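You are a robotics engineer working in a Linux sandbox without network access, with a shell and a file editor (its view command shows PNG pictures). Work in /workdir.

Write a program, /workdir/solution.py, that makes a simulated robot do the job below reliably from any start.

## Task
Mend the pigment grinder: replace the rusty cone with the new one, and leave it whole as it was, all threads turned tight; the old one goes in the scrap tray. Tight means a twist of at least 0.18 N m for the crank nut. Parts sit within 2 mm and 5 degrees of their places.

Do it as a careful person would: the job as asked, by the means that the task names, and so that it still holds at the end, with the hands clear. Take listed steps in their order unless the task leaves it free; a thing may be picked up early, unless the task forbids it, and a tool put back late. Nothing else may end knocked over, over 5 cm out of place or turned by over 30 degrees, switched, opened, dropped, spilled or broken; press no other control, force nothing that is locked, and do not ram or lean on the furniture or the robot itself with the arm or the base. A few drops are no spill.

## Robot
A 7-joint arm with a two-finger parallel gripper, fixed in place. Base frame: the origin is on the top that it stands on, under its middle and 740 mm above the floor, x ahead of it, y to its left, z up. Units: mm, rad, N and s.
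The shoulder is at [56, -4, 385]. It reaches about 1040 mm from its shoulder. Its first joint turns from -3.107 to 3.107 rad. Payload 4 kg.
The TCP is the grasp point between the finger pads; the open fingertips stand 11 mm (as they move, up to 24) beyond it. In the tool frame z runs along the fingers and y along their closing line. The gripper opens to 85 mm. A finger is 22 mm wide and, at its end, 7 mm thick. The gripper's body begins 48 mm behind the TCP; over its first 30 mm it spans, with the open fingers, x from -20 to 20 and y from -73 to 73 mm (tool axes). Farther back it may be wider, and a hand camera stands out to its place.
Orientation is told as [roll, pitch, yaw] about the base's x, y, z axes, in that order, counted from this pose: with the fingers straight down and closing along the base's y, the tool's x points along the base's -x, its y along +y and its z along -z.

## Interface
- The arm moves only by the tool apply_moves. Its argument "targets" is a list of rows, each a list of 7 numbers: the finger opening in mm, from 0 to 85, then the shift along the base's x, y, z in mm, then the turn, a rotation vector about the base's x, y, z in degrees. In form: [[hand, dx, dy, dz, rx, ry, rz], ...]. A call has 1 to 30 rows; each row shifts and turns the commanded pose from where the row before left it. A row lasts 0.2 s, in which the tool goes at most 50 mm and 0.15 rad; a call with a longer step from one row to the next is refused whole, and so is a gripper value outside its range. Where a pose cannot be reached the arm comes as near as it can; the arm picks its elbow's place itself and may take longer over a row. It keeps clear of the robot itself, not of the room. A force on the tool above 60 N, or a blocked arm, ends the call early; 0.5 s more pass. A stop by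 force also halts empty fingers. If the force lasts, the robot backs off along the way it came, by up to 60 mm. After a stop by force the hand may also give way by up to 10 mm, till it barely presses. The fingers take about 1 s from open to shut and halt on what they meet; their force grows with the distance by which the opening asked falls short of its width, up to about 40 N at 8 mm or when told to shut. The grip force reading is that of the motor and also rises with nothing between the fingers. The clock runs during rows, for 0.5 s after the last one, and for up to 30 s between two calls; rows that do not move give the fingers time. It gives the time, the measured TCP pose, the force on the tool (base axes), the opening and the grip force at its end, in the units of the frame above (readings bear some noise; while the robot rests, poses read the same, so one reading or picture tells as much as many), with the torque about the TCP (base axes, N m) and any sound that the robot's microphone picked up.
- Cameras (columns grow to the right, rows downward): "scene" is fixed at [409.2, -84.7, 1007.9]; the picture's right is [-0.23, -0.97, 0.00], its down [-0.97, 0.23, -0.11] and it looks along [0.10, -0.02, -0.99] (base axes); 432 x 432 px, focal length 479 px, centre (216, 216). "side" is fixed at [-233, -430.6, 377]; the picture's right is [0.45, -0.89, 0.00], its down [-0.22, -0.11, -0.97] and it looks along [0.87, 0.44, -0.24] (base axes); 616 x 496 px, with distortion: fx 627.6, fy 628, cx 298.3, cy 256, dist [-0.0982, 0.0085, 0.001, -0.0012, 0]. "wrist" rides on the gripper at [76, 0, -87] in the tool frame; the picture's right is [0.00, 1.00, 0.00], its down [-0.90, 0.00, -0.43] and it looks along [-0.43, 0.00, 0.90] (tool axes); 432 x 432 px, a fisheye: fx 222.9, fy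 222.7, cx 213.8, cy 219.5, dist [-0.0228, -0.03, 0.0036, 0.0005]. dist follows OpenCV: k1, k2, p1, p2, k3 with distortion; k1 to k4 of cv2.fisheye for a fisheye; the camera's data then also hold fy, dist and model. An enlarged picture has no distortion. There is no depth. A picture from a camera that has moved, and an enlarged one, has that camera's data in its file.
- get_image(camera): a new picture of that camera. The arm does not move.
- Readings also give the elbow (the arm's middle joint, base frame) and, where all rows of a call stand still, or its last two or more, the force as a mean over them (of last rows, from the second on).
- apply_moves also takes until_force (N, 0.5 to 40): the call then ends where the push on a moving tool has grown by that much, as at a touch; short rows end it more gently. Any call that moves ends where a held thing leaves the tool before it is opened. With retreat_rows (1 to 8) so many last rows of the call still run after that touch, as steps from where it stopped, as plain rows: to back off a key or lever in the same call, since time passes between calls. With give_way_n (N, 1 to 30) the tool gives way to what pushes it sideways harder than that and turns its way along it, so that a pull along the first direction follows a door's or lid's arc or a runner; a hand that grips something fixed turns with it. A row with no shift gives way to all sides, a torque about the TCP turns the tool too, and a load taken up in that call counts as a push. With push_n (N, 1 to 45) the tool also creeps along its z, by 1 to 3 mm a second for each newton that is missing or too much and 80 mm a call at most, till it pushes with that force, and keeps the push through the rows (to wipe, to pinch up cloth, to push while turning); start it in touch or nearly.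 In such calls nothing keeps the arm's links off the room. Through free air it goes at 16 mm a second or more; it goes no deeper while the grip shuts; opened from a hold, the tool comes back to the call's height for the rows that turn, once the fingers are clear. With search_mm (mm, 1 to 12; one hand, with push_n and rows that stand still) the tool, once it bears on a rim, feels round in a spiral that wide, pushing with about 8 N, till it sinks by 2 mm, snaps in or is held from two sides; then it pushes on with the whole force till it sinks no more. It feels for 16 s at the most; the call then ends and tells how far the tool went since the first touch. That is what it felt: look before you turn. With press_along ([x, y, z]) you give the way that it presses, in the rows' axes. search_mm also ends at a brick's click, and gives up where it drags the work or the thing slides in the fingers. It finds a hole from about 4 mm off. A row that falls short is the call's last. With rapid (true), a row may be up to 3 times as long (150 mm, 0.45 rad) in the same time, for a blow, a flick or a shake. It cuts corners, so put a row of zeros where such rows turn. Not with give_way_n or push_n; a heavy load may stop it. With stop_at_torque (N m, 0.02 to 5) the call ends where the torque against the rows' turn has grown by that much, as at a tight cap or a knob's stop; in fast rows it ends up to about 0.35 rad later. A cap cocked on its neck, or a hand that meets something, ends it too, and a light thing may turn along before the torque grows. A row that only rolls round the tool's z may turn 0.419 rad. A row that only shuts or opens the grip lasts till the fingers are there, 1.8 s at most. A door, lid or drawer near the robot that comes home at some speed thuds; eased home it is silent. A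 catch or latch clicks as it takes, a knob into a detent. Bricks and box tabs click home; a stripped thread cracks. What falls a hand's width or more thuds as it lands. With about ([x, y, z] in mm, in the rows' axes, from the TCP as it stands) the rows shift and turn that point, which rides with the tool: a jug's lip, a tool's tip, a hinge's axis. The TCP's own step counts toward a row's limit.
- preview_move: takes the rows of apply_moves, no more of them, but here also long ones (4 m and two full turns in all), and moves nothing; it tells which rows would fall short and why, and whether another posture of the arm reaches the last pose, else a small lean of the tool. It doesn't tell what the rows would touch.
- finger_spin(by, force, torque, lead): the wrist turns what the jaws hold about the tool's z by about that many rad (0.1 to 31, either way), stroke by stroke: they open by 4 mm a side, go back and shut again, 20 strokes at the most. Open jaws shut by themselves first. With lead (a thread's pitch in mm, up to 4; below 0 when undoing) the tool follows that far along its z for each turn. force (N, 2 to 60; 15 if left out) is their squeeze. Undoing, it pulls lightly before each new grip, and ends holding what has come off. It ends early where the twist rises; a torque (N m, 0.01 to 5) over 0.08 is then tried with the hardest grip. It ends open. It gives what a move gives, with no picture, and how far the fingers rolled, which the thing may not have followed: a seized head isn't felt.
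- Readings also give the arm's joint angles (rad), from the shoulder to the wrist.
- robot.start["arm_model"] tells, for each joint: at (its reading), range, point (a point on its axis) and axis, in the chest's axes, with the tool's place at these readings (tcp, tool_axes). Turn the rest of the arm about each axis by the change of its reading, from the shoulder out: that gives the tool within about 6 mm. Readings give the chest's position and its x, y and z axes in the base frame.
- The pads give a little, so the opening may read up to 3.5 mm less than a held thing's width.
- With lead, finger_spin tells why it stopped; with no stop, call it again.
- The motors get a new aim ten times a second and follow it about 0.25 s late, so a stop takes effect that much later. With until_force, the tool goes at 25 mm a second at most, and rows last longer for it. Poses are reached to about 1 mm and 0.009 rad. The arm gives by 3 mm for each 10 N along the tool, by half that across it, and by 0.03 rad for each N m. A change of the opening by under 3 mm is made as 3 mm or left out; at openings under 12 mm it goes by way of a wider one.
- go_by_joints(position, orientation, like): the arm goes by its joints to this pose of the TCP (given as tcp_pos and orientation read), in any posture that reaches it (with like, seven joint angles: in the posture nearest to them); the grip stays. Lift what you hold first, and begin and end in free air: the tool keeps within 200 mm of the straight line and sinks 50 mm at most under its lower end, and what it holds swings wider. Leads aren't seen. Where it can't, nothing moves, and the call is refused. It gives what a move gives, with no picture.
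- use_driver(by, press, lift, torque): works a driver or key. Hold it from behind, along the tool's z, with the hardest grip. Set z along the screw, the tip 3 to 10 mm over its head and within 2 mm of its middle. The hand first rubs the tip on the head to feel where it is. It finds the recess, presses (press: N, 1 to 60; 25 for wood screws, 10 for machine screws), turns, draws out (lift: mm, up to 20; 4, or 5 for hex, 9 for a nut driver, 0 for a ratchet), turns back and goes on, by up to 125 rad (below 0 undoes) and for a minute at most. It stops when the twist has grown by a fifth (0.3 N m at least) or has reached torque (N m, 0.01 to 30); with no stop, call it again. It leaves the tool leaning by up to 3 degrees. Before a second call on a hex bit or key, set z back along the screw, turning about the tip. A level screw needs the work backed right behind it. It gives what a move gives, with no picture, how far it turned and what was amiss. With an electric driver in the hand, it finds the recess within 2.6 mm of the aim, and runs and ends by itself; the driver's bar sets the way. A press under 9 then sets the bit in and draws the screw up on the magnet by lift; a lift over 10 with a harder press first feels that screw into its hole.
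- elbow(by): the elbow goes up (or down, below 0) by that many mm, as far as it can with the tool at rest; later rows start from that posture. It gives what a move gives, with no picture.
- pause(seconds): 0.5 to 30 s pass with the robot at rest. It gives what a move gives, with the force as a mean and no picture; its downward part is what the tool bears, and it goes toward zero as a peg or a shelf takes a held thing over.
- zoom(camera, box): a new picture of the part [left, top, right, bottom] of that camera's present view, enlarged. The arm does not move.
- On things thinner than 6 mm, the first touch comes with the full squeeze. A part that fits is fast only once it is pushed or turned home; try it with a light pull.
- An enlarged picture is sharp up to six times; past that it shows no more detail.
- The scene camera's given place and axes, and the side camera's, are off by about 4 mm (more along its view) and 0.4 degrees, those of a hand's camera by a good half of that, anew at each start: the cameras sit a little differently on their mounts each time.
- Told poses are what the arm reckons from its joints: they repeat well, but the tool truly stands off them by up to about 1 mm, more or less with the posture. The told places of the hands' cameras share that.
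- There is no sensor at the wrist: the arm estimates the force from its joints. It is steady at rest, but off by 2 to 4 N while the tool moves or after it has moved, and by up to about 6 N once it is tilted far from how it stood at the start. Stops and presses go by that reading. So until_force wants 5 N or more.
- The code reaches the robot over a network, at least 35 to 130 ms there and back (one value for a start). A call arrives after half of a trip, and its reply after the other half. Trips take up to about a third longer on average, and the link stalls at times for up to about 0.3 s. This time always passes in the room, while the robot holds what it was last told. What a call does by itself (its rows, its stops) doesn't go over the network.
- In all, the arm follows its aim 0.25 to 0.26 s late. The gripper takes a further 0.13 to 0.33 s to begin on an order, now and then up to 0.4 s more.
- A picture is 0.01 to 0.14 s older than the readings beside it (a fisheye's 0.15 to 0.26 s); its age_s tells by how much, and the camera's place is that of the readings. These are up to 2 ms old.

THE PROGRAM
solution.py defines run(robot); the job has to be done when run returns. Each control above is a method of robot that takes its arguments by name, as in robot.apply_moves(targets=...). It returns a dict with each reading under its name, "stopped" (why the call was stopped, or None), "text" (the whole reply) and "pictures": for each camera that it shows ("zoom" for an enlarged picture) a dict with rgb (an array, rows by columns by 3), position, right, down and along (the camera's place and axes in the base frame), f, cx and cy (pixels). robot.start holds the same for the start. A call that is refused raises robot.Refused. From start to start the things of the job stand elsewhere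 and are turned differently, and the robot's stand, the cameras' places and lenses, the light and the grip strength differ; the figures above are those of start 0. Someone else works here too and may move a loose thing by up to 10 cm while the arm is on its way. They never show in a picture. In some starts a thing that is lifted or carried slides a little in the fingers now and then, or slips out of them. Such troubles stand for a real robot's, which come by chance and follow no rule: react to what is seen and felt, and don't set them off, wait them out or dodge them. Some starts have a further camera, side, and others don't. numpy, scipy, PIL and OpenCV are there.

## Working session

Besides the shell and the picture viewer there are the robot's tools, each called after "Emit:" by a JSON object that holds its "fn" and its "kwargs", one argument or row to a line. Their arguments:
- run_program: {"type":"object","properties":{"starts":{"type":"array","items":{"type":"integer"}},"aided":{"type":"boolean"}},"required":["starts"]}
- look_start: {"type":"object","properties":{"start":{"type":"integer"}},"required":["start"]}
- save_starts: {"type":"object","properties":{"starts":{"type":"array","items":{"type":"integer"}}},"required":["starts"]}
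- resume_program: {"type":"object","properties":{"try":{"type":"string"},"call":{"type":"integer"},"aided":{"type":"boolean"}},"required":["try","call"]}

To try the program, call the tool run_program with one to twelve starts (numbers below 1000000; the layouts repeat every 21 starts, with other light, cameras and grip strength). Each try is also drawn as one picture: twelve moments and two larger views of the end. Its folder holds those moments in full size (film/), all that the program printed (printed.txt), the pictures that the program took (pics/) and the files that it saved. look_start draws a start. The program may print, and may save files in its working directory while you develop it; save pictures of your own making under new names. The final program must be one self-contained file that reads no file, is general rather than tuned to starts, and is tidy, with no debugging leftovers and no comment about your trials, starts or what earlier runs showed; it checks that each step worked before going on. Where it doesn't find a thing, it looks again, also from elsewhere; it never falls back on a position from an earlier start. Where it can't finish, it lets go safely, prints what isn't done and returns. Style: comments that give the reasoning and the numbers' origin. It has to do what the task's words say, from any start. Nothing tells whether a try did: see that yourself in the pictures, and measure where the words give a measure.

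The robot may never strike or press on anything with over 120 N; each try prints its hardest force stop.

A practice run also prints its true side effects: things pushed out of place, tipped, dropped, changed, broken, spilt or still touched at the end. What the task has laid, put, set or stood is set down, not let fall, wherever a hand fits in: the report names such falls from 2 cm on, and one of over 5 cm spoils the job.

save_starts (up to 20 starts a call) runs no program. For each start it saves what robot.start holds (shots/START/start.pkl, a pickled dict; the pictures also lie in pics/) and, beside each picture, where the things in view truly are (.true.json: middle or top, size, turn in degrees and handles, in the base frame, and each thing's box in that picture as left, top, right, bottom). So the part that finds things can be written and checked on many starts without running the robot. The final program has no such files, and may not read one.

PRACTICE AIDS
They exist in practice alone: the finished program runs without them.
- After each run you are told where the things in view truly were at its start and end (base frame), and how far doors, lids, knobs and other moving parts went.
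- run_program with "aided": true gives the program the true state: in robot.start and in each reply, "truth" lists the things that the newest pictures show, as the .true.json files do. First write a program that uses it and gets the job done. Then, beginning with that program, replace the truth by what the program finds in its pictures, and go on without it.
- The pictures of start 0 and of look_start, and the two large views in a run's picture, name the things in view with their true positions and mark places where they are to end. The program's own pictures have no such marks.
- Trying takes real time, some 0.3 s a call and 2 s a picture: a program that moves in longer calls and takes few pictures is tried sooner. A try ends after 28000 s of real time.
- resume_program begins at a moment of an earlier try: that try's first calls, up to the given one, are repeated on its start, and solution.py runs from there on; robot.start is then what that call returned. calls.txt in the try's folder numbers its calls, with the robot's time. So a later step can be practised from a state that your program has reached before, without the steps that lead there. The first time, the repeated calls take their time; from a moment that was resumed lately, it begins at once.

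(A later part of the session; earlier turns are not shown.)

View /workdir/A.png

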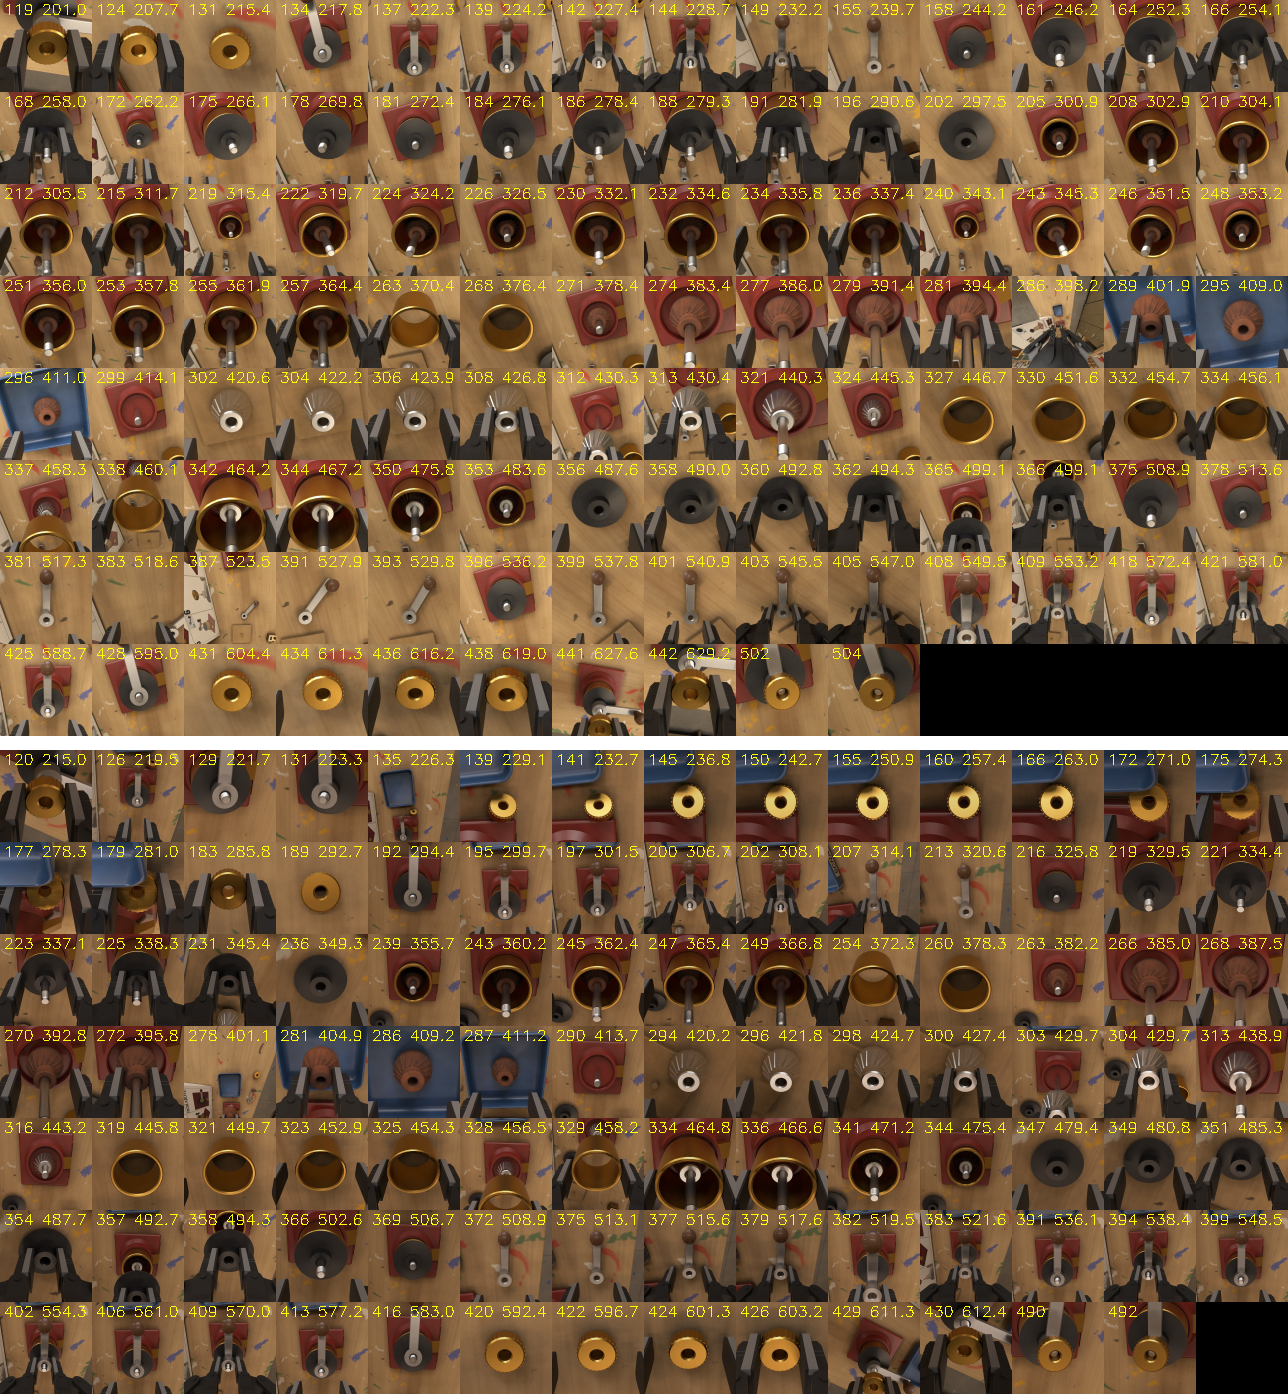

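View /workdir/B.png

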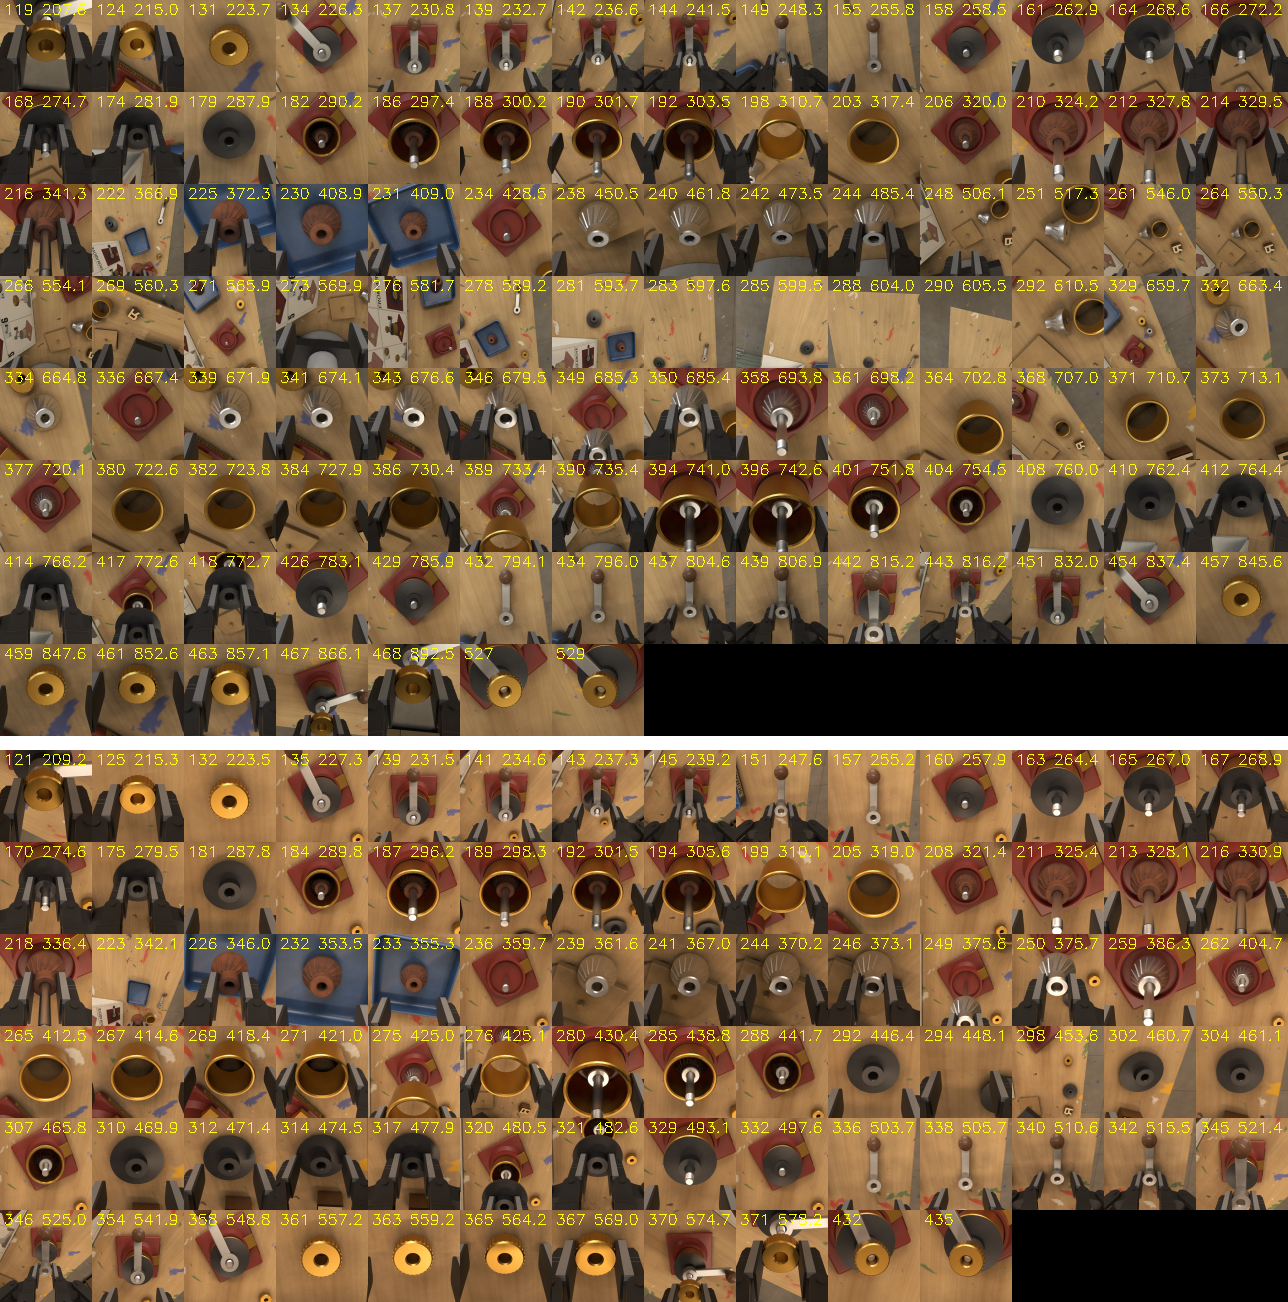

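View /workdir/C.png

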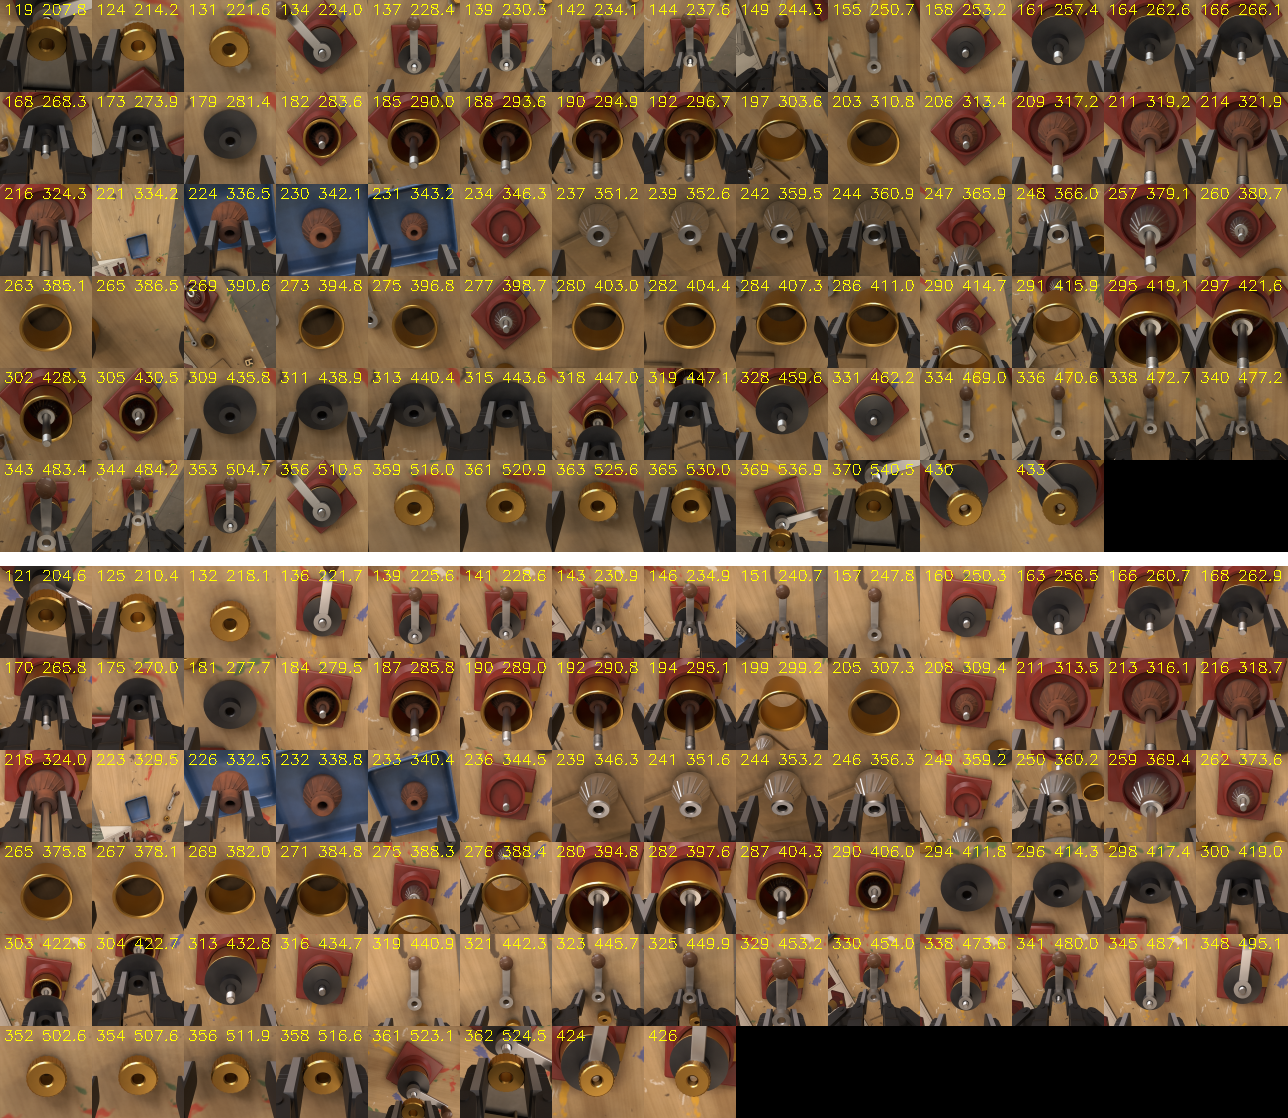

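```bash
cd /workdir; cmp solution.py runs/064_start144/solution.py && echo "identical to the tested file"; grep -nE "open\(|pickle|truth|np\.load|imread|imwrite|print\(|^import|^from|TODO|DEBUG" solution.py
```

```text
identical to the tested file
11:import cv2
12:import numpy as np
13:from scipy import ndimage
14:from scipy.optimize import least_squares
15:from scipy.spatial.transform import Rotation
1711:        print(f'Stopped: {reason}. Not done: {"; ".join(name for name, _ in steps)}.')
1715:        print(f"The hand couldn't be taken clear: {reason}.")
```

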